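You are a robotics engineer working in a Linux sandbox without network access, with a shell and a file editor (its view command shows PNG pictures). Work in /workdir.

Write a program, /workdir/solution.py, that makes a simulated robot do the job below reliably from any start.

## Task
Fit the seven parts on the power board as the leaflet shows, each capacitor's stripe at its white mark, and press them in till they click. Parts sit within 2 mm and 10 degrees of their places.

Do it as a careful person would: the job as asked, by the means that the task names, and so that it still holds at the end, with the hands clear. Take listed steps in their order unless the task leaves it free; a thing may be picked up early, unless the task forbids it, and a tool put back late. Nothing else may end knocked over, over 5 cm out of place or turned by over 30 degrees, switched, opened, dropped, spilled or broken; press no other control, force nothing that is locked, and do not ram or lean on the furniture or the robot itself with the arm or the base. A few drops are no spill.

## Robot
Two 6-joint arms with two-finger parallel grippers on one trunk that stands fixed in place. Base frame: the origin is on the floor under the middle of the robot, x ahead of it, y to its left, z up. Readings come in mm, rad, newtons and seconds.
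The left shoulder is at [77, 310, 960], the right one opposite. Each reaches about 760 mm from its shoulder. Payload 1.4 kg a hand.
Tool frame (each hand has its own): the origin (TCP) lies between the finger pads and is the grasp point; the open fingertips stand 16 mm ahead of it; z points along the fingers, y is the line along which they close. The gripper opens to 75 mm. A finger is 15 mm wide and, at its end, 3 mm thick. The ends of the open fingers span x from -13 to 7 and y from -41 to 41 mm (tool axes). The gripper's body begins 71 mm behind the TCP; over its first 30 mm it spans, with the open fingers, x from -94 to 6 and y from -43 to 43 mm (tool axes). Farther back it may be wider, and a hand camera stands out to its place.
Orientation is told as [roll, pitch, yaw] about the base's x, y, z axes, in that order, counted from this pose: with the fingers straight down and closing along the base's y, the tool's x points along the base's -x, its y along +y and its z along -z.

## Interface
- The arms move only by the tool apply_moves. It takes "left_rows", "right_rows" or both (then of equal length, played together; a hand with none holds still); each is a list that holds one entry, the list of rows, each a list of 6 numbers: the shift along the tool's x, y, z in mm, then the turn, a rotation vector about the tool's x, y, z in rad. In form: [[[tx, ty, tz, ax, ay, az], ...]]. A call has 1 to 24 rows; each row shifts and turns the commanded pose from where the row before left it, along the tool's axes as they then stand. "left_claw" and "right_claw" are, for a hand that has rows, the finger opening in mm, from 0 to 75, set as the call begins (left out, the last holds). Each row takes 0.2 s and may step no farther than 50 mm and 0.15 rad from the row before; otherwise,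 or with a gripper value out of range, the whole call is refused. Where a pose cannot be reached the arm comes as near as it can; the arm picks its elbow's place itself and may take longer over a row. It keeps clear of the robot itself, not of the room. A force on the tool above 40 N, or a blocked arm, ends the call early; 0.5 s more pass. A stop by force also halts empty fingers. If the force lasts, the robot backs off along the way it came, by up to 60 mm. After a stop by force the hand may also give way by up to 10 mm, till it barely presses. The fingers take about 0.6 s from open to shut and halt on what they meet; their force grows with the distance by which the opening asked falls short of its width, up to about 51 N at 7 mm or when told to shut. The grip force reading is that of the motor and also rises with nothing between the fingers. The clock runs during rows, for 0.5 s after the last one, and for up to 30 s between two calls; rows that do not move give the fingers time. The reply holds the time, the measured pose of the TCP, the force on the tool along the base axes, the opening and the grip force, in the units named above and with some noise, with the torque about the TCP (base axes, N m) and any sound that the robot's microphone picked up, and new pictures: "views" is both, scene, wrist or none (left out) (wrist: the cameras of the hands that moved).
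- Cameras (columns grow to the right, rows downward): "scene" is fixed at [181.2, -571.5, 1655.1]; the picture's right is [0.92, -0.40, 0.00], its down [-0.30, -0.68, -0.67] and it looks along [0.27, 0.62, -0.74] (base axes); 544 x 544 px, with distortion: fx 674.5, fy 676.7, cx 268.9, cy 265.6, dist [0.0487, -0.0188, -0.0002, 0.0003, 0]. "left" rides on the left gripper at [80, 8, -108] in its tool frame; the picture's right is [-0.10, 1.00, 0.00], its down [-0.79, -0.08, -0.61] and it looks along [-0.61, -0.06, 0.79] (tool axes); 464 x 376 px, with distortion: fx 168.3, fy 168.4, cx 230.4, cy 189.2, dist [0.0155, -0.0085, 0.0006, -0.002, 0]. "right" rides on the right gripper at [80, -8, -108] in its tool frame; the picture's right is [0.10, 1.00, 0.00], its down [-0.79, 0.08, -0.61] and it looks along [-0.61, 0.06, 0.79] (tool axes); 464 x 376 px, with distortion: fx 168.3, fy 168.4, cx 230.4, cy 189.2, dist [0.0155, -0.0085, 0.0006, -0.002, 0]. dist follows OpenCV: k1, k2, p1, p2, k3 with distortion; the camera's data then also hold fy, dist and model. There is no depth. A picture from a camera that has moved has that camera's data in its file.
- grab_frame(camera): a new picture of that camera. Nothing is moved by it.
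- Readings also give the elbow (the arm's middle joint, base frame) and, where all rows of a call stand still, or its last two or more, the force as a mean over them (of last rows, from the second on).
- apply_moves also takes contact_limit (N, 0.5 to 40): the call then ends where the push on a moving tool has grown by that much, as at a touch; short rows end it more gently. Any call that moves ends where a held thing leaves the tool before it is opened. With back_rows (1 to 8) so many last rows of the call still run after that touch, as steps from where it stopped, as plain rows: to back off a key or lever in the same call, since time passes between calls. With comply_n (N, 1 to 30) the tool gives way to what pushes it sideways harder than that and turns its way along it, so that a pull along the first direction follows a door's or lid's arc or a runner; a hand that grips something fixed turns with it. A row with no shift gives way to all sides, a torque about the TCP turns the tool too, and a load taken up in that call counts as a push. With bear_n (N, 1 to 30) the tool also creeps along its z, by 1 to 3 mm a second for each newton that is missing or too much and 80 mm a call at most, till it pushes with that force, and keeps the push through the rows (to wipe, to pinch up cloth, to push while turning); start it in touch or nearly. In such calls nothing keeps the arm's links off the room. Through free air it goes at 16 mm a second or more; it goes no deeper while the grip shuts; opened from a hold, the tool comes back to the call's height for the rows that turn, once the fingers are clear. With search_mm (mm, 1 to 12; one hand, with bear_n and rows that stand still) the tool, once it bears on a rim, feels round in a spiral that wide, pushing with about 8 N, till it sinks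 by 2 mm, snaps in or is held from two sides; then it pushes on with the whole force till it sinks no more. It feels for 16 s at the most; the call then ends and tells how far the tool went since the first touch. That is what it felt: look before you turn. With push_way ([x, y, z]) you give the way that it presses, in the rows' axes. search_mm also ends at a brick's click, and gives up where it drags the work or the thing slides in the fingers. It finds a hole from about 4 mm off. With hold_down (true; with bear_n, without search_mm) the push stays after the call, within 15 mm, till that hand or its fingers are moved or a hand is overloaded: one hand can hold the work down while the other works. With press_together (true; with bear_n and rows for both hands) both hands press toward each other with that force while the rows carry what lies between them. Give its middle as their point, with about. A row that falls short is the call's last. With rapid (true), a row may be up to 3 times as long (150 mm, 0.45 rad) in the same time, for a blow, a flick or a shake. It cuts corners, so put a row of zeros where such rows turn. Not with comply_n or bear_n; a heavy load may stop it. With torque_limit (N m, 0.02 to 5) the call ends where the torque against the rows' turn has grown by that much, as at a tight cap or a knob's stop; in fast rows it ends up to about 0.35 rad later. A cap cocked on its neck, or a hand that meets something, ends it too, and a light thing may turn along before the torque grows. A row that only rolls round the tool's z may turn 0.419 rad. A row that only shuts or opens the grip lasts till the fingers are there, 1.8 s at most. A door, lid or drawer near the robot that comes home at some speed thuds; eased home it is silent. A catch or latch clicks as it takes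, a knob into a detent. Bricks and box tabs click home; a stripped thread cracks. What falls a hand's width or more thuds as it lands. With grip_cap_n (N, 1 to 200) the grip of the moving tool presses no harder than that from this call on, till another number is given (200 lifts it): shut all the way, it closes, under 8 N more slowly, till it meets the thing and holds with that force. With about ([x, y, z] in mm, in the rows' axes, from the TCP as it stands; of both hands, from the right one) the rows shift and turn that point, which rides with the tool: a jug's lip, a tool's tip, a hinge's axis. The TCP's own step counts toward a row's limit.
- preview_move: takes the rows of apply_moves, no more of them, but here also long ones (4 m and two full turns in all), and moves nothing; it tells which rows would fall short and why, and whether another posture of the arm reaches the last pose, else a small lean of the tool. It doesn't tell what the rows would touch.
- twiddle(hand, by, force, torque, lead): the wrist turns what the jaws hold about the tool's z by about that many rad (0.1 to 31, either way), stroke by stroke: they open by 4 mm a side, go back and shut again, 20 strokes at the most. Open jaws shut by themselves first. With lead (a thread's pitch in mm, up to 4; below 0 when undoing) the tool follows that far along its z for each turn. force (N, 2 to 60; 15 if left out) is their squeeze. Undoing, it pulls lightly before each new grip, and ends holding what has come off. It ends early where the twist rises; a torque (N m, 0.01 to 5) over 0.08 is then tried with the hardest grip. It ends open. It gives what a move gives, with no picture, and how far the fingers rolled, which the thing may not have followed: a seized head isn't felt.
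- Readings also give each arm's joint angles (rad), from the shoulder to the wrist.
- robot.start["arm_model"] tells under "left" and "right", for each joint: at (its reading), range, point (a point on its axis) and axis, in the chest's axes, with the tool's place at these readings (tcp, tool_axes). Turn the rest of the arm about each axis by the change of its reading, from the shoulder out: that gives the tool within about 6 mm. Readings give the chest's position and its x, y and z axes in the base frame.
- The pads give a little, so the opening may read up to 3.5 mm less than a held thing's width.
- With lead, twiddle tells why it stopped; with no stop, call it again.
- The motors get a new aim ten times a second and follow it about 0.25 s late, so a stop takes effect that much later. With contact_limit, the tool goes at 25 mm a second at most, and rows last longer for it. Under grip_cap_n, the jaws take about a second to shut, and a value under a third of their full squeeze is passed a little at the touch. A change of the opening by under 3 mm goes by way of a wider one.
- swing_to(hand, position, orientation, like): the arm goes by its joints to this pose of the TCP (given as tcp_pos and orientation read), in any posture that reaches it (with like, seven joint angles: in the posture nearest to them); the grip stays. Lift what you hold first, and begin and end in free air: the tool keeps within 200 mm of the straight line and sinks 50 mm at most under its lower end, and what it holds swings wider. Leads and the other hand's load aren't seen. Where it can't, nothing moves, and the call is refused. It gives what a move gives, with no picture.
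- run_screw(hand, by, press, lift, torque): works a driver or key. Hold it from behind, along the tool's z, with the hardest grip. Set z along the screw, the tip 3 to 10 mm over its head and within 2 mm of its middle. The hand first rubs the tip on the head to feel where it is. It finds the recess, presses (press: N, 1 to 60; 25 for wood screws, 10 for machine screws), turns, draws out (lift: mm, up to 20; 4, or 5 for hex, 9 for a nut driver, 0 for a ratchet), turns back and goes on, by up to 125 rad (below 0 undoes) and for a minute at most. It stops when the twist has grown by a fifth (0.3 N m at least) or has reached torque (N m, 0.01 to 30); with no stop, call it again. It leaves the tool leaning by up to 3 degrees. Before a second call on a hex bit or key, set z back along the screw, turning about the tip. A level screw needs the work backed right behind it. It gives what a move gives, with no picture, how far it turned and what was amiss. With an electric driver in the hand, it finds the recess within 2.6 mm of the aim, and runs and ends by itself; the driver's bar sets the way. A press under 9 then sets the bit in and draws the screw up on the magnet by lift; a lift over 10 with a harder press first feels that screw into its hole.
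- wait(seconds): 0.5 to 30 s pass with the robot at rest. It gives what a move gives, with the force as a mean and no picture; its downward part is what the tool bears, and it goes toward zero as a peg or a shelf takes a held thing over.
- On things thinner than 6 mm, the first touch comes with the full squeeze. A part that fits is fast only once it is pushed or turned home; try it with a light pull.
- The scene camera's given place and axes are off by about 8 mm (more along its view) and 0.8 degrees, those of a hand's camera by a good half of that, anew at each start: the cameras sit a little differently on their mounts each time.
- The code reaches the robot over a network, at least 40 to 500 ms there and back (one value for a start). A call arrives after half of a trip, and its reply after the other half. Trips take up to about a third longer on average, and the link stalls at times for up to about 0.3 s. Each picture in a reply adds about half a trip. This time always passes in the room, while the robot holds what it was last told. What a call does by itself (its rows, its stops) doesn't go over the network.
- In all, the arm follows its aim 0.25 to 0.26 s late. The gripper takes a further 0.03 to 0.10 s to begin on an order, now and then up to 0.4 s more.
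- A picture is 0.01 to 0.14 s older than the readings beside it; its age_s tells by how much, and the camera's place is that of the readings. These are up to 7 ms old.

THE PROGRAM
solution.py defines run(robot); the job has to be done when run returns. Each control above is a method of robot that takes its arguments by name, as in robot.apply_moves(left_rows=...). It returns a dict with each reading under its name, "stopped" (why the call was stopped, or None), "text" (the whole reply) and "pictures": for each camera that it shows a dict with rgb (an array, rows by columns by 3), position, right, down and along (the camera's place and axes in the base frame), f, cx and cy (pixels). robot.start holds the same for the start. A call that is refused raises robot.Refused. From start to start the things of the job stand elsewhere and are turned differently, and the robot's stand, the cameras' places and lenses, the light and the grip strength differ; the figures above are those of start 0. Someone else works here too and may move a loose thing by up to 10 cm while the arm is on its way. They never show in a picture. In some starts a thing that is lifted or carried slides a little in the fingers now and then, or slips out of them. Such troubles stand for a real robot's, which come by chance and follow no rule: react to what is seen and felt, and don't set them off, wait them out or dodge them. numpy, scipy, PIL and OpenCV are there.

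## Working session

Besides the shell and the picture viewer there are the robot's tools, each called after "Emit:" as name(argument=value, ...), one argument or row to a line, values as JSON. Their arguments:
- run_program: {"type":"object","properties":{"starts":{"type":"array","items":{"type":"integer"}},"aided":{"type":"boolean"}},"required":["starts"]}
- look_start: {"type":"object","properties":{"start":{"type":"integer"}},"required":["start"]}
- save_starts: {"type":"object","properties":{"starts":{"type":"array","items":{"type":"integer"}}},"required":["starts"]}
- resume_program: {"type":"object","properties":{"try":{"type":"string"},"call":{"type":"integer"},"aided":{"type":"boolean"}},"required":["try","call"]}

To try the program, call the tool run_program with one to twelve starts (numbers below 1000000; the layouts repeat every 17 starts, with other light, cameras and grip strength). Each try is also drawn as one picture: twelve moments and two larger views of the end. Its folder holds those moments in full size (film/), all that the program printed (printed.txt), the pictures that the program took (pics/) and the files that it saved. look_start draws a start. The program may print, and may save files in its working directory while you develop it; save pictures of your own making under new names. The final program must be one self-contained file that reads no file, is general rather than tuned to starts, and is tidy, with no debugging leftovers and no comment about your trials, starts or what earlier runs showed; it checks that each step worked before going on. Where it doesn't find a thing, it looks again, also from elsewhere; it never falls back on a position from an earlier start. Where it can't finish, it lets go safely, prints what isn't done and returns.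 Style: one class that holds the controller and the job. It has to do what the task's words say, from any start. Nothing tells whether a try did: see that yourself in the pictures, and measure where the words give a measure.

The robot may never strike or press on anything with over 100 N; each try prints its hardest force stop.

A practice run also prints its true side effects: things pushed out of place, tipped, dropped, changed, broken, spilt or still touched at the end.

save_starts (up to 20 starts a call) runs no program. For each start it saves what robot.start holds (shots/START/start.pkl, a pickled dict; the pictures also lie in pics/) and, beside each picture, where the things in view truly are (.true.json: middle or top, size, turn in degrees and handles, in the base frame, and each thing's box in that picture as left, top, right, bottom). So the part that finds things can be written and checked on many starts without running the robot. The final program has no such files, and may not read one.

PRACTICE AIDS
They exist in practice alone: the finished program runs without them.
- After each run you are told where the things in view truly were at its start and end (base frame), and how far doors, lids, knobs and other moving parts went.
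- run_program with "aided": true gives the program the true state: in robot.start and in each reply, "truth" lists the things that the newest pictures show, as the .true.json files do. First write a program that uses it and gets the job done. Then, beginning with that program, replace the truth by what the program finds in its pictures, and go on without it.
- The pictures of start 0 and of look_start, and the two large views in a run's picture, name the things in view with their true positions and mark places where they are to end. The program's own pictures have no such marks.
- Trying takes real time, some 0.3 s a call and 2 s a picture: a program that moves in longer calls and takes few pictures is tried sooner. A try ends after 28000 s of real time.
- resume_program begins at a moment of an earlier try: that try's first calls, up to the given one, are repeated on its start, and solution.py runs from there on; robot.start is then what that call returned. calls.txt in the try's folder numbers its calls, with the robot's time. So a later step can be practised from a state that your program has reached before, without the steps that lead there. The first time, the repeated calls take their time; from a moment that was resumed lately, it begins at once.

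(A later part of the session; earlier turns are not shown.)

```bash
cd /workdir; grep -v "sight\| spot \|approach\|above" runs/016_start1745/out.txt | cut -c1-210 | head -150
```

```text
10 leaflet 1.70 [602.91  76.87 760.  ] 9.00
95 leaflet 1.65 [600.48  81.14 760.  ] 10.50
113 block left 1.21 [425.21 253.3  760.  ] -65.00
146 block left 1.25 [424.38 253.47 760.  ] -64.00
161 block right 1.07 [ 556.82 -194.73  760.  ] -101.00
208 block right 1.12 [ 560.02 -188.67  760.  ] -94.00
208 NAMED transformer vs [-1.8 -7.6  1.4] yaw -64/-63 tilt 0/0 [0, 96]
208 NAMED ring choke vs [-3.7 -7.1  0.6] yaw 9/-171 tilt 96/95 [0]
208 NAMED large capacitor vs [ -9.2 -13.5  -0.3] yaw 174/176 tilt 1/0 [0]
208 NAMED barrel jack vs [-15.8 -12.8  -1.4] yaw -129/24 tilt 92/90 [0, 10, 21, 85, 209]
208 NAMED small capacitor vs [-10.9 -11.1   0.4] yaw -96/-94 tilt 1/0 [0]
208 NAMED small capacitor vs [-10.6 -12.6   0.4] yaw -6/-4 tilt 0/0 [0]
208 NAMED heat sink vs [-1.5 -8.8  0.8] yaw -64/-63 tilt 1/0 [0]
208 ===== barrel jack 81.98
208 PICK barrel jack right 20.16 lay 16.00 14.62 [ 0.4   0.51 -0.76]
246 confirm barrel jack [-2.41  0.44  0.93 19.17  0.34  0.29] miss 0.45 0.07 88 -224.87 [0, 16, 24, 86, 211] vs [-18.2 -12.4   0.1] yaw -126/24 tilt 104/90
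251 confirm barrel jack [  0.75   1.03  -0.5   -7.   -11.03  -8.96] miss 0.49 1.00 0 0.00 [0, 16, 24, 86, 211] vs [-17.3 -11.1  -1. ] yaw -136/24 tilt 91/90
259 closing right 20.10 16.00
260 closed right 20.10 16.00 9.60 [-0.9 -0.2  0.8]
264 !!! the right hand's fingers missed the barrel jack
264 PICK barrel jack right 16.09 pass 16.00 15.57 [ 0.32  0.33 -0.89]
268 confirm barrel jack [ -0.79   3.18  -0.47 -75.07 -54.69  -7.57] miss 0.51 0.20 499 -2254.32 [0, 43, 46, 124, 192] vs [-12.4 -12.8  -4. ] yaw -151/14 tilt 3/90
271 !!! the barrel jack lies otherwise than it seemed
271 PICK barrel jack right 5.44 seat 13.00 33.42 [ 0.41  0.2  -0.89]
273 confirm barrel jack [ 1.59  0.11 -0.19 -7.38 -3.79 -4.66] miss 0.34 0.20 562 -2279.31 [0, 34, 81, 173, 176] vs [-10.7 -13.   -4.2] yaw -157/14 tilt 10/90
278 confirm barrel jack [-0.16  0.18 -0.1   2.5  -0.6  -3.1 ] miss 0.34 0.21 651 -2720.13 [0, 34, 81, 173, 176] vs [-10.9 -12.8  -4.3] yaw -160/14 tilt 8/90
285 closing right 15.60 13.00
286 closed right 15.10 13.00 52.80 [-0.2 -0.7  1.4]
290 !!! the right hand's fingers missed the barrel jack
290 PICK barrel jack right 9.11 seat 13.00 23.22 [ 0.68  0.15 -0.71]
292 confirm barrel jack [-0.37  3.83  0.74 -1.26  2.74  5.01] miss 0.39 0.21 424 -1363.47 [0, 19, 79, 160, 179] vs [-10.3 -13.   -3.5] yaw -155/11 tilt 9/90
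295 confirm barrel jack [-1.   -0.57 -0.04  1.92 -0.74 -1.43] miss 0.40 0.16 390 -1221.29 [0, 19, 79, 160, 179] vs [-11.3 -13.5  -3.6] yaw -156/11 tilt 7/90
301 closing right 15.90 13.00
302 closed right 15.10 13.00 51.30 [-0.1  0.8 -0.1]
305 !!! the right hand's fingers missed the barrel jack
305 PICK barrel jack right 8.93 seat 13.00 33.42 [ 0.46  0.1  -0.88]
308 confirm barrel jack [-0.72  2.59 -0.53 -0.11 -0.27 -1.36] miss 0.41 0.20 531 -1923.50 [0, 10, 80, 149, 187] vs [-11.  -13.9  -4.1] yaw -157/17 tilt 7/90
313 confirm barrel jack [-1.    0.27  0.2   3.65  2.22 -1.17] miss 0.41 0.30 501 -1784.20 [0, 10, 80, 149, 187] vs [-12.1 -13.5  -3.9] yaw -158/17 tilt 4/90
322 closing right 15.60 13.00
323 closed right 14.70 13.00 53.20 [ 0.2  0.3 -0.1]
326 !!! the right hand's fingers missed the barrel jack
326 PICK barrel jack right 10.51 seat 13.00 34.27 [ 0.63  0.22 -0.74]
329 confirm barrel jack [-1.08  2.79  0.72 -1.65  2.05 -1.63] miss 0.46 0.14 275 -1003.67 [0, 6, 88, 158, 191] vs [-13.3 -12.7  -3.2] yaw -160/22 tilt 7/90
334 confirm barrel jack [ 0.1   0.37 -0.03 -0.83 -3.08  2.27] miss 0.51 0.14 278 -1123.17 [0, 6, 88, 158, 191] vs [-13.  -12.4  -3.2] yaw -158/22 tilt 6/90
341 closing right 15.90 13.00
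343 closed right 14.50 13.00 53.10 [-2.  -1.1 -0.1]
346 !!! the right hand's fingers missed the barrel jack
346 PICK barrel jack right 11.47 seat 13.00 33.42 [ 0.45  0.1  -0.89]
348 confirm barrel jack [-1.52  1.18 -1.34 -2.77  0.99  1.39] miss 0.56 0.17 320 -692.55 [0, 12, 106, 153, 213] vs [-12.6 -14.3  -4.5] yaw -157/20 tilt 9/90
351 confirm barrel jack [ 0.56  0.62 -0.38 -1.03 -6.08 -3.04] miss 0.39 0.17 352 -1075.51 [0, 12, 106, 153, 213] vs [-11.8 -13.8  -4.9] yaw -160/20 tilt 11/90
361 closing right 16.20 13.00
362 closed right 14.40 13.00 49.70 [-2.  -1.   1.3]
365 !!! the right hand's fingers missed the barrel jack
365 PICK barrel jack right 16.62 seat 13.00 14.31 [ 0.71  0.12 -0.69]
368 confirm barrel jack [ 1.04 -0.12  0.1   1.29  1.08 -1.79] miss 0.47 0.13 39 21.30 [0, 11, 110, 155, 215] vs [ -8.8 -15.8  -4.8] yaw -162/16 tilt 9/90
371 confirm barrel jack [ 0.42  1.02  0.1  -0.47  0.12 -6.56] miss 0.45 0.11 45 2.51 [0, 11, 110, 155, 215] vs [ -8.4 -14.8  -4.7] yaw -168/16 tilt 9/90
380 closing right 15.60 13.00
382 closed right 14.80 13.00 53.30 [-2.6 -0.4 -0.2]
385 !!! the right hand's fingers missed the barrel jack
385 PICK barrel jack right 15.62 seat 13.00 19.66 [ 0.51 -0.04 -0.86]
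388 confirm barrel jack [-0.11  1.8  -1.41  1.96  0.42 -6.74] miss 0.48 0.31 145 -380.08 [0, 10, 121, 148, 223] vs [ -8.6 -13.   -6.1] yaw -175/11 tilt 7/90
393 confirm barrel jack [ 0.94  1.19  0.6   4.44 -0.67 -6.41] miss 0.50 0.47 136 -366.48 [0, 10, 121, 148, 223] vs [ -7.7 -11.6  -5.6] yaw 179/11 tilt 3/90
403 closing right 15.80 13.00
404 closed right 14.60 13.00 53.20 [ 0.4 -0.3  1.3]
407 !!! the right hand's fingers missed the barrel jack
407 ===== ring choke 100.11
407 PICK ring choke left 7.68 pass 21.40 19.41 [-0.02  0.1  -0.99]
415 confirm ring choke [ 1.04  0.98 -1.01 -0.06  0.09  0.24] miss 0.17 0.18 925 -4255.88 [0] vs [-2.6 -6.1 -0.4] yaw 9/-171 tilt 96/95
419 confirm ring choke [ 0.28  0.94 -0.11 -0.12  0.08 -0.01] miss 0.17 0.18 1103 -5570.00 [0] vs [-2.3 -5.2 -0.5] yaw 9/-171 tilt 96/95
425 closing left 21.50 21.40
426 closed left 20.80 21.40 49.20 [ 0.1 -0.7  1. ]
446 inspect ring choke [-1.4  -0.55 -0.56  0.46  5.98 -0.46] sd [0.35 0.14 0.71 0.54 0.6  0.42] miss 0.21 3190 [-3761, -1382] [0] [ 2.44  0.56 -0.25] vs [-9.4 -9.7  3.1] yaw 171/-7 tilt 153/155
446 PLAN ring choke left 4.88 ('pass', np.float64(10.0), np.float64(57.566591688967605), array([1.09])) 24.260709651904424
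456 grip left ring choke [0.05 0.01 0.71 0.21 0.64 0.21] miss 0.21 1110 -736.74 vs [-6.1 -7.7 -2. ] yaw -22/159 tilt 55/62
461 offered ring choke [ 0.33  0.57  1.24  0.06 -2.37 -0.26] lined [-1.24  1.05 -4.26] sd [1.06 1.4  0.34] miss 0.41 482 -293.76
466 offered ring choke [ 0.23 -0.04  1.24  0.63 -6.07  0.26] lined [-1.13  0.95 -4.5 ] sd [0.81 1.13 0.23] miss 0.36 991 -725.20
475 closing right 9.60 10
476 closed right 9.00 10 53.50 [0.1 0.  1. ]
503 inspect ring choke [-0.67  0.29 -0.09 -0.    1.19  0.38] sd [0.39 0.17 0.81 0.44 0.51 0.42] miss 0.28 1697 [-2153, -1470] [0] [ 1.66 -0.5  -0.59] vs [-5.7 -5.6  0.6] yaw 83/-97 tilt 53/53
503 PLAN ring choke right 1.65 seat 60.36402978874479
510 grip right ring choke [ 0.07 -0.31  0.25 -0.42 -0.03  0.14] miss 0.09 709 -367.79 vs [-6.  -8.1  0.9] yaw 89/-90 tilt 1/0
510 CYCLE ring choke 0 [-0. -0.  0.]
517 ~~ ['heard: snap']
517   pressed [ 0.66  0.26 -0.09 -0.1  -0.2   1.25] [0.3 0.6 5.2] ['snap']
519 released 27.80 ['snap']
521 ===== small capacitor 112.11
521 PICK small capacitor right 3.68 seat 13.00 50.07 [ 0.24  0.07 -0.97]
527 confirm small capacitor [-1.51 -0.11 -1.31  0.22 -0.24  0.63] miss 0.11 0.11 540 -1991.70 [0] vs [ -9.4 -10.2  -0.9] yaw -96/-95 tilt 1/0
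531 confirm small capacitor [ 0.12  0.03 -0.49 -0.11  0.08  0.22] miss 0.11 0.10 659 -2419.16 [0] vs [ -9.3 -10.2  -1.4] yaw -96/-95 tilt 1/0
539 closing right 12.10 13.00
540 closed right 11.70 13.00 50.10 [ 0.7  0.  -0.2]
556 inspect small capacitor [-0.67  0.36  0.25 -0.13 -0.11  0.02] sd [0.43 0.18 0.71 0.42 0.53 0.92] miss 0.12 1386 [-1632, -1224, -692, -651, -771, -710, -867] [0] [-0.02  0.66  0.28] vs [-6.4 -3.4  0.3] yaw -
556 PLAN small capacitor right 2.26 seat 53.88160793240245
564 grip right small capacitor [ 0.05 -0.05 -0.27 -0.6   0.48 -1.87] miss 0.13 565 -308.64 vs [-3.6 -8.3  1.1] yaw -89/-90 tilt 2/1
564 CYCLE small capacitor 0 [-0. -0.  0.]
571 ~~ ['heard: snap']
571   pressed [-0.62  0.52 -3.14 -0.3   0.14 -0.16] [2.  0.2 9.8] ['snap']
574 released 30.40 ['snap']
576 ===== small capacitor 117.93
576 PICK small capacitor right 3.28 seat 13.00 50.07 [ 0.03  0.25 -0.97]
581 confirm small capacitor [-1.47  0.95 -1.08  0.25 -0.15  1.31] miss 0.14 0.14 568 -1680.07 [0] vs [ -9.1 -10.6  -0.6] yaw -4/-5 tilt 0/0
585 confirm small capacitor [-0.1   0.2  -0.11 -0.15  0.22 -1.11] miss 0.14 0.16 676 -1946.20 [0] vs [ -9.2 -10.4  -0.8] yaw -5/-5 tilt 0/0
595 closing right 12.50 13.00
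596 closed right 11.40 13.00 52.90 [-1.7 -0.7  0.6]
616 inspect small capacitor [ 0.79 -0.07  0.38 -0.05 -0.56 -1.35] sd [0.4  0.19 0.66 0.37 0.78 1.37] miss 0.10 1793 [-2237, -1901, -908, -1024, -1056, -1023, -1119] [0] [-0.36  0.04 -0.81] vs [-8.9 -7.7  0.7] y
616 PLAN small capacitor right 1.76 seat 50.84429488887435
624 grip right small capacitor [-0.73  0.2  -0.48  0.02  0.16  2.17] miss 0.09 548 -237.71 vs [-5.5 -8.6 -0.4] yaw -93/-90 tilt 1/1
624 CYCLE small capacitor 0 [ 0. -0.  0.]
631   pressed [-1.45 -0.2   2.85  0.31  0.55 -0.01] [1.4 2.9 4.1] []
631 CYCLE small capacitor 1 [ 0.13 -0.1  -0.  ]
637   pressed [-0.23 -1.59  1.51 -0.26  0.2   0.02] [1.5 1.1 8.9] []
637 CYCLE small capacitor 2 [ 0.07  0.21 -0.  ]
643   pressed [-1.99  0.48  1.67 -0.01  0.44  0.16] [1.3 0.  9.4] []
645 grip right small capacitor [-0.3   0.3  -0.45  0.16  0.51  1.48] miss 0.12 552 -220.45 vs [-6.2 -9.9 -0.1] yaw -90/-88 tilt 2/1
645 CYCLE small capacitor 3 [ 0.75  0.53 -0.  ]
651   pressed [-1.36 -0.81  1.16  0.1   0.28  0.14] [1.9 2.2 6.8] []
651 CYCLE small capacitor 4 [-2.02  0.06  0.  ]
658   pressed [-0.9  -1.7   1.85 -0.27  0.29  0.12] [2.3 1.6 5.1] []
658 CYCLE small capacitor 5 [-1.17  0.05  0.  ]
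664   pressed [-0.17 -1.86 -0.04 -0.48  0.19  0.14] [-1.7 -1.9  7.2] []
667 grip right small capacitor [-0.61  0.32 -0.23  0.46  0.17  2.37] miss 0.11 566 -419.00 vs [ -5.6 -10.   -0.8] yaw -92/-88 tilt 0/0
667 CYCLE small capacitor 6 [ 1.31 -0.95  0.  ]
674   pressed [-0.17 -0.47  1.21  0.01 -0.11  0.  ] [0.6 0.4 6.1] []
674 CYCLE small capacitor 7 [-2.59 -0.24  0.  ]
680   pressed [-0.48 -1.09  0.07 -0.26  0.3  -0.28] [-1.6 -1.   7.5] []
681 CYCLE small capacitor 8 [ 0.29 -0.01  0.  ]
688   pressed [-1.79 -0.28  1.58  0.19  0.35  0.23] [2.3 1.2 5. ] []
689 grip right small capacitor [-0.24  0.41 -0.48  0.2   0.54  1.53] miss 0.12 580 -229.34 vs [-5.8 -9.1 -0.5] yaw -90/-87 tilt 1/1
689 CYCLE small capacitor 9 [-0.93 -0.96  0.  ]
696   pressed [ 1.06 -3.79  0.66 -0.92  0.06  0.04] [1.2 1.6 6.6] []
696 CYCLE small capacitor 10 [ 1.54 -0.36 -0.  ]
702   pressed [-2.07  0.2   1.82  0.24  0.33  0.36] [2.  1.5 4.4] []
702 CYCLE small capacitor 11 [2.99 0.56 0.  ]
708   pressed [-0.03  0.53  0.44  0.27  0.25 -0.13] [0.8 0.9 5.5] []
710 !!! the small capacitor doesn't go into its holes
729 inspect small capacitor [ 0.33 -0.2  -0.74  0.07 -0.71 -0.73] sd [0.67 0.22 1.21 0.39 1.21 1.55] miss 0.10 1738 [-2656, -2657, -2655, -2552, -1486, -1633, -1714, -1612, -1548, -2302, -1236, -1383, -1464, -1
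747 inspect small capacitor [-0.12  0.11  0.07 -0.31  0.26 -1.14] sd [0.67 0.22 1.2  0.39 1.21 1.53] miss 0.10 1736 [-2623, -2622, -2622, -2396, -2251, -1191, -1391, -1469, -1365, -1235] [0, 226] [0.8  0.56 0.2
764 inspect small capacitor [ 0.08 -0.06 -0.07  0.1  -0.32  0.47] sd [0.67 0.22 1.2  0.37 1.17 1.47] miss 0.09 1751 [-2725, -2724, -2721, -2353, -2330, -1212, -1424, -1496, -1353, -1253] [0] [1.09 0.55 0.12] vs
764 PLAN small capacitor right 4.74 seat 54.90768044094439
773 grip right small capacitor [-0.45  0.19 -0.08  0.31  0.04  0.83] miss 0.17 576 -368.14 vs [-6.3 -9.6 -1.4] yaw -92/-89 tilt 0/1
773 CYCLE small capacitor 0 [-0. -0.  0.]
780 ~~ ['heard: snap']
780   pressed [-0.4   0.21 -1.57  0.26 -0.07  0.02] [0.9 0.7 5.7] ['snap']
782 released 30.70 ['snap']
784 ===== transformer 141.41
784 PICK transformer left 1.78 seat 30.00 146.45 [ 0.23  0.12 -0.97]
788 confirm transformer [ 0.81  0.71 -0.77  0.07 -0.09  0.01] miss 0.13 0.12 1423 -9518.08 [0, 113] vs [-1.  -6.9  0.7] yaw -64/-63 tilt 0/0
793 confirm transformer [-0.21  0.39  0.09  0.04  0.03 -0.01] miss 0.13 0.12 1715 -11164.09 [0, 113] vs [-1.2 -6.5  0.7] yaw -64/-63 tilt 0/0
799 closing left 29.90 30
800 closed left 29.20 30 48.70 [0.  0.4 2.5]
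```

View /workdir/runs/016_start1750/film.png

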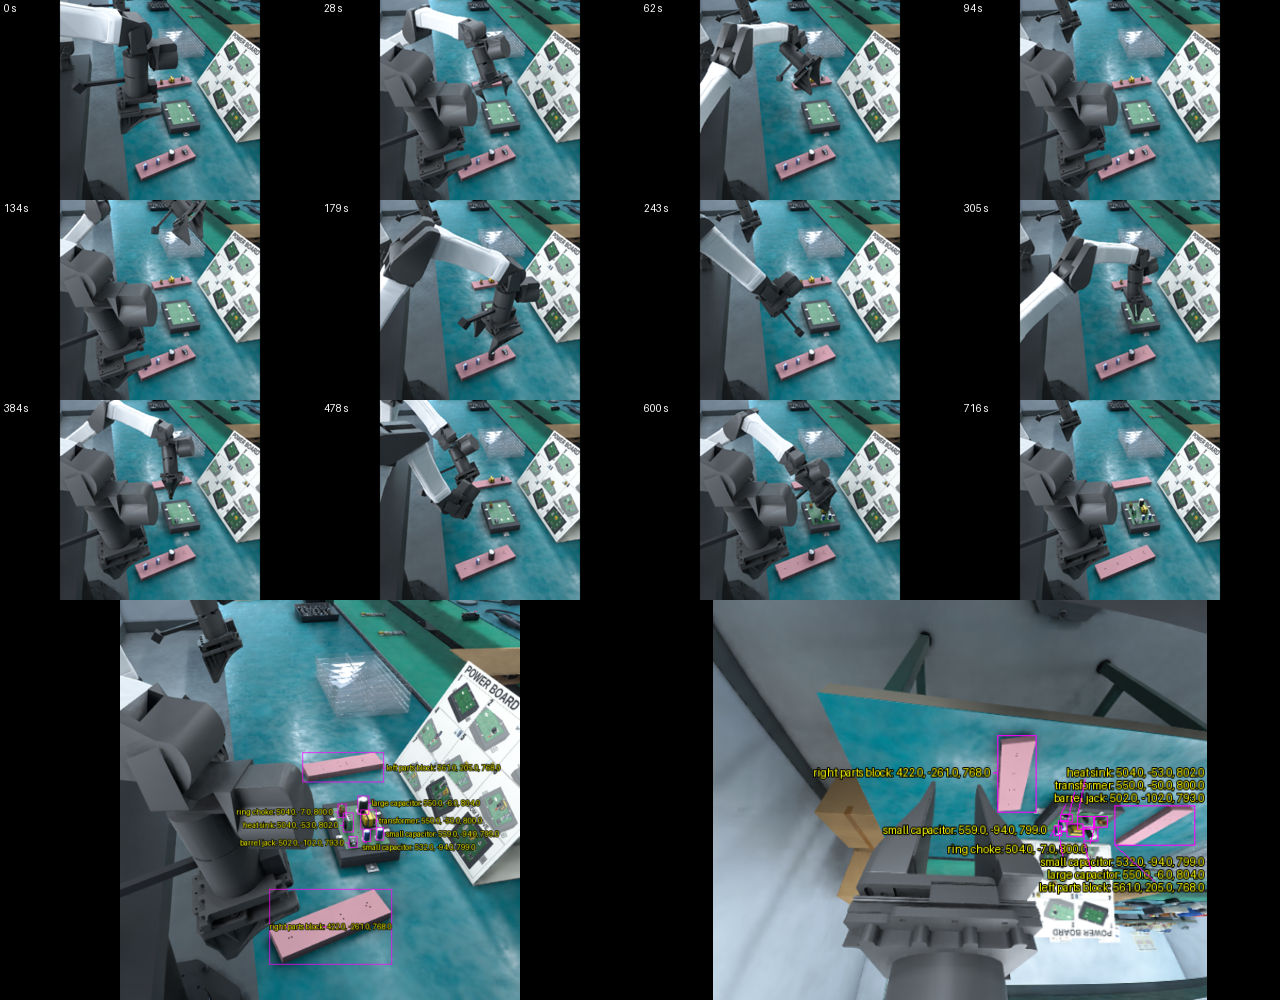

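```bash
cd /workdir; grep -v "sight\| spot \|approach\|above" runs/016_start1745/out.txt | cut -c1-200 | sed -n '151,200p'; echo; grep -v "sight\| spot \|approach\|above\|block\|leaflet\|closing\|~~\|CYCLE" runs/016_start1734/out.txt | cut -c1-190 | sed -n '1,200p' | awk '$1>380'
```

```text
824 inspect transformer [-0.1  -0.48  0.66  0.05 -0.83 -0.26] sd [0.26 0.13 0.42 0.23 0.29 0.3 ] miss 0.15 5214 [-8416, -8101, -7960] [0] [ 2.95 -0.32 -1.19] vs [ -7.8 -10.2   1.3] yaw -180/-178 tilt 
824 PLAN transformer left 0.99 seat 139.4569075280006
834 !! drive ['stopped in row 5 (left hand): the held thing left the tool; the commanded pose is now the measured one']
836 !!! the transformer slipped out of the left hand
851 block left 1.76 [424.38 253.47 760.  ] -64.00
874 block left 1.54 [424.38 253.47 760.  ] -64.00
917 !!! the transformer isn't to be seen
945 block left 1.73 [423.52 253.68 760.  ] -63.00
945 block left 1.73 [423.52 253.68 760.  ] -63.00
962 block right 1.08 [ 555.65 -191.87  760.  ] -99.00
962 block right 1.08 [ 555.65 -191.87  760.  ] -99.00
1169 !!! the transformer isn't to be seen
1191 block left 1.31 [425.3  254.59 760.  ] -63.00
1208 block left 1.39 [425.3  256.14 760.  ] -64.00
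1222 block right 1.09 [ 555.65 -191.87  760.  ] -99.00
1240 block right 1.17 [ 558.32 -189.81  760.  ] -97.00
1433 !!! the transformer isn't to be seen
1447 END 314.19 377 323 MB

396 inspect ring choke [-1.97 -0.26  0.82 -0.14  0.2  -0.03] sd [0.38 0.16 0.66 0.45 0.79 0.48] miss 0.18 1930 [-2257, -1025] [0] [ 2.24 -0.62 -0.63] vs [-5.2  9.6  0.7] yaw 101/-80 tilt 35/
396 PLAN ring choke right 1.46 seat 83.0393646773296
402 grip right ring choke [-0.05  0.02  0.16 -0.1  -0.05  0.06] miss 0.08 615 -356.00 vs [-2.4 11.8  0.6] yaw 91/-90 tilt 0/1
409   pressed [-0.54  0.34 -1.05  0.14  0.36 -0.36] [0.5 1.1 5. ] ['snap']
411 released 27.90 ['snap']
413 ===== small capacitor 116.97
413 PICK small capacitor right 3.40 seat 13.00 50.07 [-0.01  0.25 -0.97]
418 confirm small capacitor [ 0.42  1.76 -0.15  0.28  0.14 -0.98] miss 0.15 0.14 515 -1348.77 [0] vs [ 2.4 11.5 -0.5] yaw 3/4 tilt 0/0
421 confirm small capacitor [-0.02  0.31 -0.16 -0.07  0.15 -0.1 ] miss 0.13 0.10 641 -1370.47 [0] vs [ 2.4 11.8 -0.6] yaw 3/4 tilt 0/0
428 closed right 11.70 13.00 52.00 [-0.2 -0.3  1. ]
458 inspect small capacitor [ 0.32 -0.05 -0.09 -0.52  0.32 -2.51] sd [0.43 0.21 0.68 0.42 0.98 1.65] miss 0.10 1766 [-2533, -2202, -1140, -1165, -1283, -1164, -1134] [0] [ 1.64 -0.42  0.07] 
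458 PLAN small capacitor right 2.09 seat 59.35419177771734
465 grip right small capacitor [-0.27 -0.2   0.08 -0.21 -0.09 -1.1 ] miss 0.06 528 -303.71 vs [ 0.9 13.5 -0.8] yaw -88/-90 tilt 0/1
471   pressed [-0.27 -0.68  2.59 -0.06  0.12  0.11] [0.4 0.8 8.6] []
477   pressed [-0.27 -0.82  3.03 -0.04 -0.26  0.25] [ 0.5 -0.1  4. ] []
483   pressed [ 0.2  -1.99  2.99 -0.32  0.06  0.27] [-0.1  1.4  9.3] []
484 grip right small capacitor [-0.28 -0.13  0.31 -0.4  -0.23 -1.67] miss 0.06 529 -288.17 vs [ 1.2 12.3  0.3] yaw -88/-91 tilt 1/0
491   pressed [ 0.99 -3.22  2.43  0.14 -0.13  0.35] [1.8 1.3 5.7] []
497   pressed [-0.45 -0.53  2.51  0.21 -0.01  0.18] [2.7 2.  6.4] []
502   pressed [ 2.23 -3.    1.71 -0.41 -0.42 -0.15] [1.  0.4 8.7] []
504 grip right small capacitor [-0.26 -0.12  0.39 -0.42 -0.28 -1.67] miss 0.06 531 -300.48 vs [ 1.5 13.1 -0.2] yaw -89/-92 tilt 0/0
510   pressed [-1.1  -1.02  2.65  0.15 -0.19  0.22] [-1.8 -1.5  2.1] []
516   pressed [ 0.7  -1.2   2.14 -0.32 -0.25 -0.28] [-0.9 -0.5  8.5] []
522   pressed [ 0.86 -1.33  1.99 -0.17  0.06 -0.  ] [-1.8 -1.1  6. ] []
523 grip right small capacitor [-0.11 -0.12  0.37 -0.06 -0.27 -1.1 ] miss 0.06 533 -307.35 vs [ 1.2 12.2 -0.2] yaw -89/-91 tilt 1/0
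529   pressed [ 0.85 -0.76 -1.45 -0.24 -0.18 -0.09] [1.8 1.6 5.9] ['snap']
532 released 30.60 ['snap']
533 ===== small capacitor 135.90
533 PICK small capacitor right 8.75 pass 13.00 27.82 [ 0.31 -0.34 -0.89]
544 confirm small capacitor [ 0.67  0.92 -0.33  2.02  9.45 -0.14] miss 0.28 0.30 599 -376.42 [0, 65, 135, 156, 170] vs [-1.2 11.2  1.4] yaw 62/-94 tilt 85/180
548 confirm small capacitor [-0.37 -0.01 -6.72 -3.26  3.89 -0.82] miss 0.30 0.31 664 -509.75 [0, 65, 135, 156, 170] vs [-1.6 11.2 -5.3] yaw 56/-94 tilt 86/180
554 closed right 0.00 13.00 0.00 [0.1 1.7 1.9]
557 !!! the right hand's fingers missed the small capacitor
557 PICK small capacitor right 10.91 pass 13.00 19.88 [-0.13  0.14 -0.98]
563 confirm small capacitor [ 0.81  0.19 -0.19  1.46  1.86  0.65] miss 0.32 0.28 611 -879.86 [0, 71, 142, 165, 192] vs [-5.8 17.4 -5.4] yaw 49/-110 tilt 88/180
568 confirm small capacitor [-0.63  0.73 -0.73  0.51 -1.7   0.94] miss 0.31 0.26 678 -916.62 [0, 71, 142, 165, 192] vs [-6.5 18.1 -6.2] yaw 53/-110 tilt 87/180
577 closed right 0.00 13.00 9.70 [-0.8  0.2 -0.2]
580 !!! the right hand's fingers missed the small capacitor
580 PICK small capacitor right 12.91 pass 13.00 21.60 [ 0.38 -0.39 -0.84]
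586 confirm small capacitor [ 5.13 -5.63  1.49  1.64  0.99 -1.13] miss 0.34 0.31 587 -651.12 [0, 64, 136, 159, 195] vs [-1.3 12.5 -4.6] yaw 46/-110 tilt 89/180
591 confirm small capacitor [ 0.03 -0.16 -1.71 -1.79  6.31 -1.21] miss 0.31 0.34 655 -673.24 [0, 64, 136, 159, 195] vs [-1.2 12.3 -6.2] yaw 37/-110 tilt 92/180
600 closed right 11.10 13.00 51.00 [ 0.2 -0.1  1.1]
615 inspect small capacitor [  -0.9    -0.25    2.47 -118.37    8.21  -56.89] sd [0.67 0.37 1.   3.37 1.61 2.02] miss 0.37 1671 [-482, -424, -492, -291, -423, -79, -390, -301, -361, -379, -2
630 inspect small capacitor [ -2.67   0.71  -0.25  62.05 -10.51  31.69] sd [0.62 0.33 1.   4.49 1.05 1.81] miss 0.45 1659 [-80, 1, -88, -10, 25, 174, 148, 187, 79, 109, 150, 173] [0, 7, 89, 
648 inspect small capacitor [  4.43  -1.35  -0.01 101.33  28.    19.28] sd [0.69 0.36 1.12 2.38 0.88 0.51] miss 0.31 1501 [-231, -546, -334, -548, -249, -92, -22, 24, -30, -8, -67, -38] [0, 
664 inspect small capacitor [   0.68    0.86    1.54 -174.36   -0.7    27.56] sd [0.64 0.32 1.01 3.99 1.08 0.8 ] miss 0.27 1483 [-175, -216, -21, 68, 135, 18, 8, 34, 37] [0, 41, 195, 235] [-
664 !!! the small capacitor's stripe isn't to be seen
684 inspect small capacitor [  1.73   0.14   0.66 143.14   3.42 -35.04] sd [0.62 0.28 1.   3.24 1.   1.12] miss 0.35 1765 [-490, -616, -581, -403, -407, -311, -405, -397, -346, -409] [0, 35,
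703 inspect small capacitor [  1.92   1.03  -0.29 140.38  -5.72 -96.9 ] sd [0.61 0.28 1.03 1.95 1.   0.91] miss 0.28 1615 [-284, -68, -616, -207, -273, -77, -40, -274, -430, -241, -135] [0] 
703 PLAN small capacitor right 11.50 lay 8.4e-05
743 NAMED small capacitor vs [ 6.7  9.3 -0. ] yaw 42/42 tilt 89/90 [0, 43, 50, 81, 137]
743 PICK small capacitor right 10.75 pass 13.00 22.37 [ 0.19 -0.21 -0.96]
753 confirm small capacitor [ 0.47  0.76 -0.57 -0.03  0.54  0.07] miss 0.06 0.05 572 -2336.81 [0, 46, 53, 87, 145] vs [ 7.2 10.1 -0.6] yaw 42/42 tilt 89/90
758 confirm small capacitor [ 0.2  -0.76 -0.31 -0.51  0.44 -0.05] miss 0.07 0.11 679 -2274.26 [0, 46, 53, 87, 145] vs [ 7.4  9.3 -0.9] yaw 42/42 tilt 89/90
763 closed right 11.80 13.00 50.70 [-0.4  1.1  0.7]
783 inspect small capacitor [ 1.3  -0.21 -0.74  8.82  0.54  1.51] sd [0.54 0.21 0.9  1.5  1.03 0.54] miss 0.14 1701 [-1515, -1456, -1025, -1341, -1028, -1184, -592, -852, -875, -839, -907] [
798 inspect small capacitor [-0.52  0.09  0.43 94.76  7.17 12.54] sd [0.52 0.23 0.9  2.07 1.29 0.73] miss 0.27 1653 [-1080, -908, -935, -1152, -1231, -1193, -1101, -1100] [0, 37, 79, 130, 13
819 inspect small capacitor [  0.61   0.04  -0.48 -68.4  -10.17  -4.01] sd [0.54 0.24 0.97 2.23 0.86 0.6 ] miss 0.20 1730 [-688, -803, -1026, -830, -957, -946, -394, -587, -700, -825, -838, 
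834 inspect small capacitor [  0.5   -0.11  -0.39 -29.51 -12.48 -14.11] sd [0.62 0.25 1.01 2.12 1.37 0.84] miss 0.27 1897 [-729, -688, -746, -462, -598, -467, -467, -567, -354, -547, -664] [
834 PLAN small capacitor right 6.85 ('pass', np.float64(13.0), np.float64(23.300508075688768), array([1.35])) 27.10050191601067
841 grip right small capacitor [ 0.21  0.09  0.11  0.85 -0.    0.39] miss 0.25 651 -504.21 vs [ 1.8 12.   0.9] yaw -163/-171 tilt 86/78
848 offered small capacitor [0.27 0.13 0.24 0.14 0.49 0.21] lined [-2.01  1.25 -0.13] sd [0.98 1.67 0.72] miss 0.08 294 -169.43
850 offered small capacitor [-0.25 -0.32 -0.16  0.47  1.05  0.25] lined [-2.05  1.1  -0.06] sd [0.83 1.56 0.57] miss 0.09 634 -379.20
860 closed left 12.10 13.00 48.00 [-0.7  0.3  0.1]
882 inspect small capacitor [ 0.84 -0.73  0.99 -1.57  0.29 -4.01] sd [0.45 0.19 0.75 0.74 0.44 1.14] miss 0.08 1581 [-1647, -1631, -656, -1068, -1346, -860, -972, -981, -938, -529] [0] [-0.5
882 PLAN small capacitor left 3.41 seat 22.033870929838116
889 grip left small capacitor [-0.24  0.1   0.01  0.28 -0.42  1.23] miss 0.08 575 -373.62 vs [-1.5 11.   0.3] yaw -90/-91 tilt 1/1
896   pressed [-0.06 -0.66 -1.64 -0.21 -0.05  0.25] [1.  0.3 7.1] ['snap']
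898 released 21.60 ['snap']
900 ===== transformer 217.46
900 PICK transformer left 2.04 seat 30.00 146.45 [ 0.24  0.1  -0.97]
905 confirm transformer [ 0.6  -0.07  0.2  -0.06 -0.15  0.05] miss 0.10 0.09 1403 -8999.25 [0, 170] vs [-7.8 12.3  0.3] yaw -68/-70 tilt 0/0
908 confirm transformer [-0.03  0.19 -0.36  0.    0.04  0.02] miss 0.10 0.08 1645 -10784.48 [0, 170] vs [-7.8 12.5 -0.1] yaw -68/-70 tilt 0/0
918 closed left 29.10 30 47.10 [-0.5 -0.3  1.5]
934 inspect transformer [-0.56 -0.27  0.85 -0.43 -0.3  -0.05] sd [0.31 0.14 0.49 0.25 0.32 0.32] miss 0.13 5125 [-7370, -6972, -6896] [0] [ 3.82 -0.79 -1.78] vs [-0.2  5.8  1. ] yaw -180/179
934 PLAN transformer left 1.18 seat 129.85022247237802
943 grip left transformer [ 1.1  -0.11 -1.24 -0.24  0.43  0.31] miss 0.09 1674 -1834.73 vs [-1.4 11.9  0.8] yaw -89/-90 tilt 2/2
949   pressed [ 1.   -1.55 -2.49 -0.61  0.12 -0.71] [-4.1  3.   3.6] ['snap']
952 released 48.10 ['snap']
954 ===== heat sink 224.45
954 PICK heat sink left 9.19 pass 24.00 47.53 [ 0.29 -0.1  -0.95]
958 confirm heat sink [-2.22 -0.62  0.87  2.16 -1.01  0.65] miss 0.20 0.15 1112 -2708.60 [0] vs [-13.   16.5  -1.7] yaw 71/-111 tilt 72/108
962 confirm heat sink [-0.53  0.05  0.12 -1.81  0.59 -0.57] miss 0.10 0.11 1304 -3312.17 [0] vs [-13.6  16.6  -1.6] yaw 70/-111 tilt 72/108
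970 closed left 23.10 24 47.60 [-1.   0.4  0.7]
989 inspect heat sink [ -0.38  -0.37   0.59   0.39  -0.87 179.3 ] sd [0.68 0.22 0.93 0.42 0.38 0.35] miss 0.07 3689 [-1792, -881, -2389, -1005] [0] [-0.01  1.85  0.74] vs [1.8 6.5 1.4] yaw 1
989 PLAN heat sink left 11.50 lay 49.89526933094144
1027 NAMED heat sink vs [-12.9  11.6   0.5] yaw -151/-152 tilt 109/108 [0, 122]
1027 PICK heat sink left 6.93 pass 24.00 64.38 [ 0.02 -0.06 -1.  ]
1037 confirm heat sink [ 0.31  0.57 -0.35  0.15  0.06  0.07] miss 0.08 0.04 967 -2086.66 [0, 127] vs [-12.6  12.2   0.1] yaw -151/-152 tilt 108/108
1042 confirm heat sink [ 0.02  0.2  -0.13 -0.05 -0.13  0.03] miss 0.07 0.04 1135 -2300.02 [0, 127] vs [-12.6  12.4   0. ] yaw -151/-152 tilt 109/108
1050 closed left 23.50 24 48.20 [1.  0.5 1.4]
1068 inspect heat sink [-0.27 -0.42 -0.5  -1.09 -0.84  0.78] sd [0.63 0.2  0.94 0.38 0.32 0.35] miss 0.07 2644 [-2386, -1695, -1536, -1569, -1097] [0] [ 1.74  0.75 -0.2 ] vs [0.3 7.8 0.4] ya
1068 PLAN heat sink left 5.77 ('pass', np.float64(24.0), np.float64(40.427626628942605), array([1.5])) 77.3611923344001
1074 grip left heat sink [ 0.   -0.17 -0.08  0.06 -0.01  0.44] miss 0.10 1048 -311.73 vs [-1.9  9.6  0.1] yaw -13/-14 tilt 54/53
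1078 offered heat sink [ 2.65  1.51  0.61 -0.02  0.21 -0.06] lined [-2.95 -2.66 -1.84] sd [1.11 0.44 1.54] miss 0.05 675 -406.14
1082 offered heat sink [ 1.73  2.07  2.32 -0.04  0.06  0.56] lined [-2.91 -2.48 -1.77] sd [0.78 0.27 1.19] miss 0.09 1579 -1111.32
1090 closed right 23.00 24 48.20 [ 0.  -1.3  1.8]
1108 inspect heat sink [-0.76 -0.18  1.86 -1.56 -0.11 -0.74] sd [0.4  0.16 0.69 0.21 0.65 0.34] miss 0.06 4778 [-4868, -2775, -4205, -2774] [0] [-2.31 -0.72 -0.88] vs [-4.8  9.7 -0.3] yaw 4/
1108 PLAN heat sink right 2.33 seat 42.96053982378526
1117 grip right heat sink [ 0.19  0.16 -0.11  0.17 -0.23 -0.1 ] miss 0.08 1190 -874.12 vs [-1.3 11.5  0.6] yaw -88/-91 tilt 0/1
1124   pressed [-0.37  0.52  5.45  0.57  0.12  0.03] [ 1.5 -0.1  6.7] []
1130   pressed [-0.66  1.54  4.57  0.6   0.13  0.07] [-0.6 -0.4  9.7] []
1136   pressed [-1.81  1.06  5.25  0.54  0.21  0.1 ] [0.9 1.7 7.6] []
1137 grip right heat sink [ 0.11  0.1   0.14  0.22 -0.14 -0.03] miss 0.06 1191 -831.82 vs [-1.5 12.4  0.9] yaw -89/-91 tilt 1/1
1143   pressed [-0.37  1.47  4.6   0.52  0.07  0.03] [0.8 0.5 9.4] []
1149   pressed [-0.32  0.18  5.38  0.28  0.12  0.16] [1.8 1.2 7.2] []
1155   pressed [-1.04  1.48  5.13  0.57  0.31 -0.16] [-0.6 -0.5  3.6] []
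1156 grip right heat sink [ 0.27  0.05 -0.02  0.14 -0.06  0.04] miss 0.06 1196 -781.65 vs [-1.3 12.7  1.1] yaw -89/-91 tilt 1/2
1163   pressed [ 2.19 -0.23  4.43  0.01 -0.18 -0.33] [-0.7 -1.   6.8] []
1169   pressed [-0.17 -0.09  4.44  0.26  0.22 -0.06] [-0.9 -1.1  7.7] []
1175   pressed [-1.78  2.75  5.11  0.76  0.38 -0.12] [0.7 0.7 7.4] []
1176 grip right heat sink [ 0.2   0.06 -0.01  0.08 -0.06  0.04] miss 0.06 1201 -798.40 vs [-2.3 12.   1.9] yaw -89/-91 tilt 1/2
1182   pressed [-1.18  4.05  5.59  0.61  0.13 -0.23] [-0.5  0.7 11. ] []
1188   pressed [-0.26  0.14  6.16  0.43  0.04  0.14] [ 1.1 -0.1  6.8] []
1194   pressed [-0.13  0.59  5.72  0.14  0.16  0.16] [-0.1 -0.2  7.5] []
1196 !!! the heat sink doesn't go into its holes
1208 inspect heat sink [-1.33  0.06  2.51  0.13  0.58 -0.01] sd [0.54 0.16 0.95 0.21 0.69 0.35] miss 0.06 4620 [-4875, -4884, -4880, -3142, -4442, -3114, -2892, -4192, -2864] [0] [ 0.39 -0.4
1208 PLAN heat sink right 6.14 seat 17.62003773768435
1220 grip right heat sink [ 0.21  0.04 -0.51  0.07  0.18  0.02] miss 0.08 1186 -864.08 vs [ 1.  10.8 -0.9] yaw -88/-90 tilt 1/0
1226   pressed [-1.63  0.23  3.37  0.43  0.2  -0.06] [-1.  -0.4  8.2] []
1232   pressed [-0.55  1.42  4.22  0.66  0.21 -0.08] [1.  1.  6.2] []
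1238   pressed [-1.14  0.21 -0.    0.36  0.26 -0.47] [2.  1.7 4.6] ['snap']
1240 released 42.00 ['snap']
1242 ===== large capacitor 272.34
1242 PICK large capacitor left 3.20 seat 22.00 76.36 [ 0.04 -0.5  -0.86]
1257 confirm large capacitor [-1.32 -2.36 -0.95 -0.46  0.14 -0.68] miss 0.12 0.12 1158 -3731.62 [0] vs [ 2.5  7.9 -1.3] yaw -176/-176 tilt 1/0
1259 confirm large capacitor [-0.54 -1.97 -0.52  0.03  0.09  0.04] miss 0.12 0.09 1417 -5090.07 [0] vs [ 1.9  6.  -1.8] yaw -176/-176 tilt 1/0
1269 closed left 20.80 22 46.80 [-0.1  0.6  0.9]
1289 inspect large capacitor [ 1.08 -0.41 -1.4  -1.31  0.92 -2.29] sd [0.31 0.14 0.48 0.28 0.3  0.49] miss 0.05 4954 [-6505, -6170, -2655, -2597, -2636, -2593, -2554] [0] [1.43 0.48 1.13] vs
1289 PLAN large capacitor left 1.78 seat 53.315715380351996
1297 grip left large capacitor [-0.24 -0.11 -0.48 -0.44  0.14 -0.41] miss 0.06 1498 -964.15 vs [ 0.4 12.4 -0.8] yaw -88/-91 tilt 0/1
1304   pressed [ 2.21 -1.15  1.79 -0.5  -0.51 -0.03] [-1.5  0.6  4. ] []
1310   pressed [ 0.57 -2.96  1.89 -0.81  0.   -0.42] [-1.4  1.   5.8] []
1316   pressed [ 2.04  0.39 -1.77 -0.38 -0.17  0.11] [ 2.  -0.4  2.2] ['snap']
1318 released 33.50 ['snap']
1324 END 283.21 391 308 MB
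```

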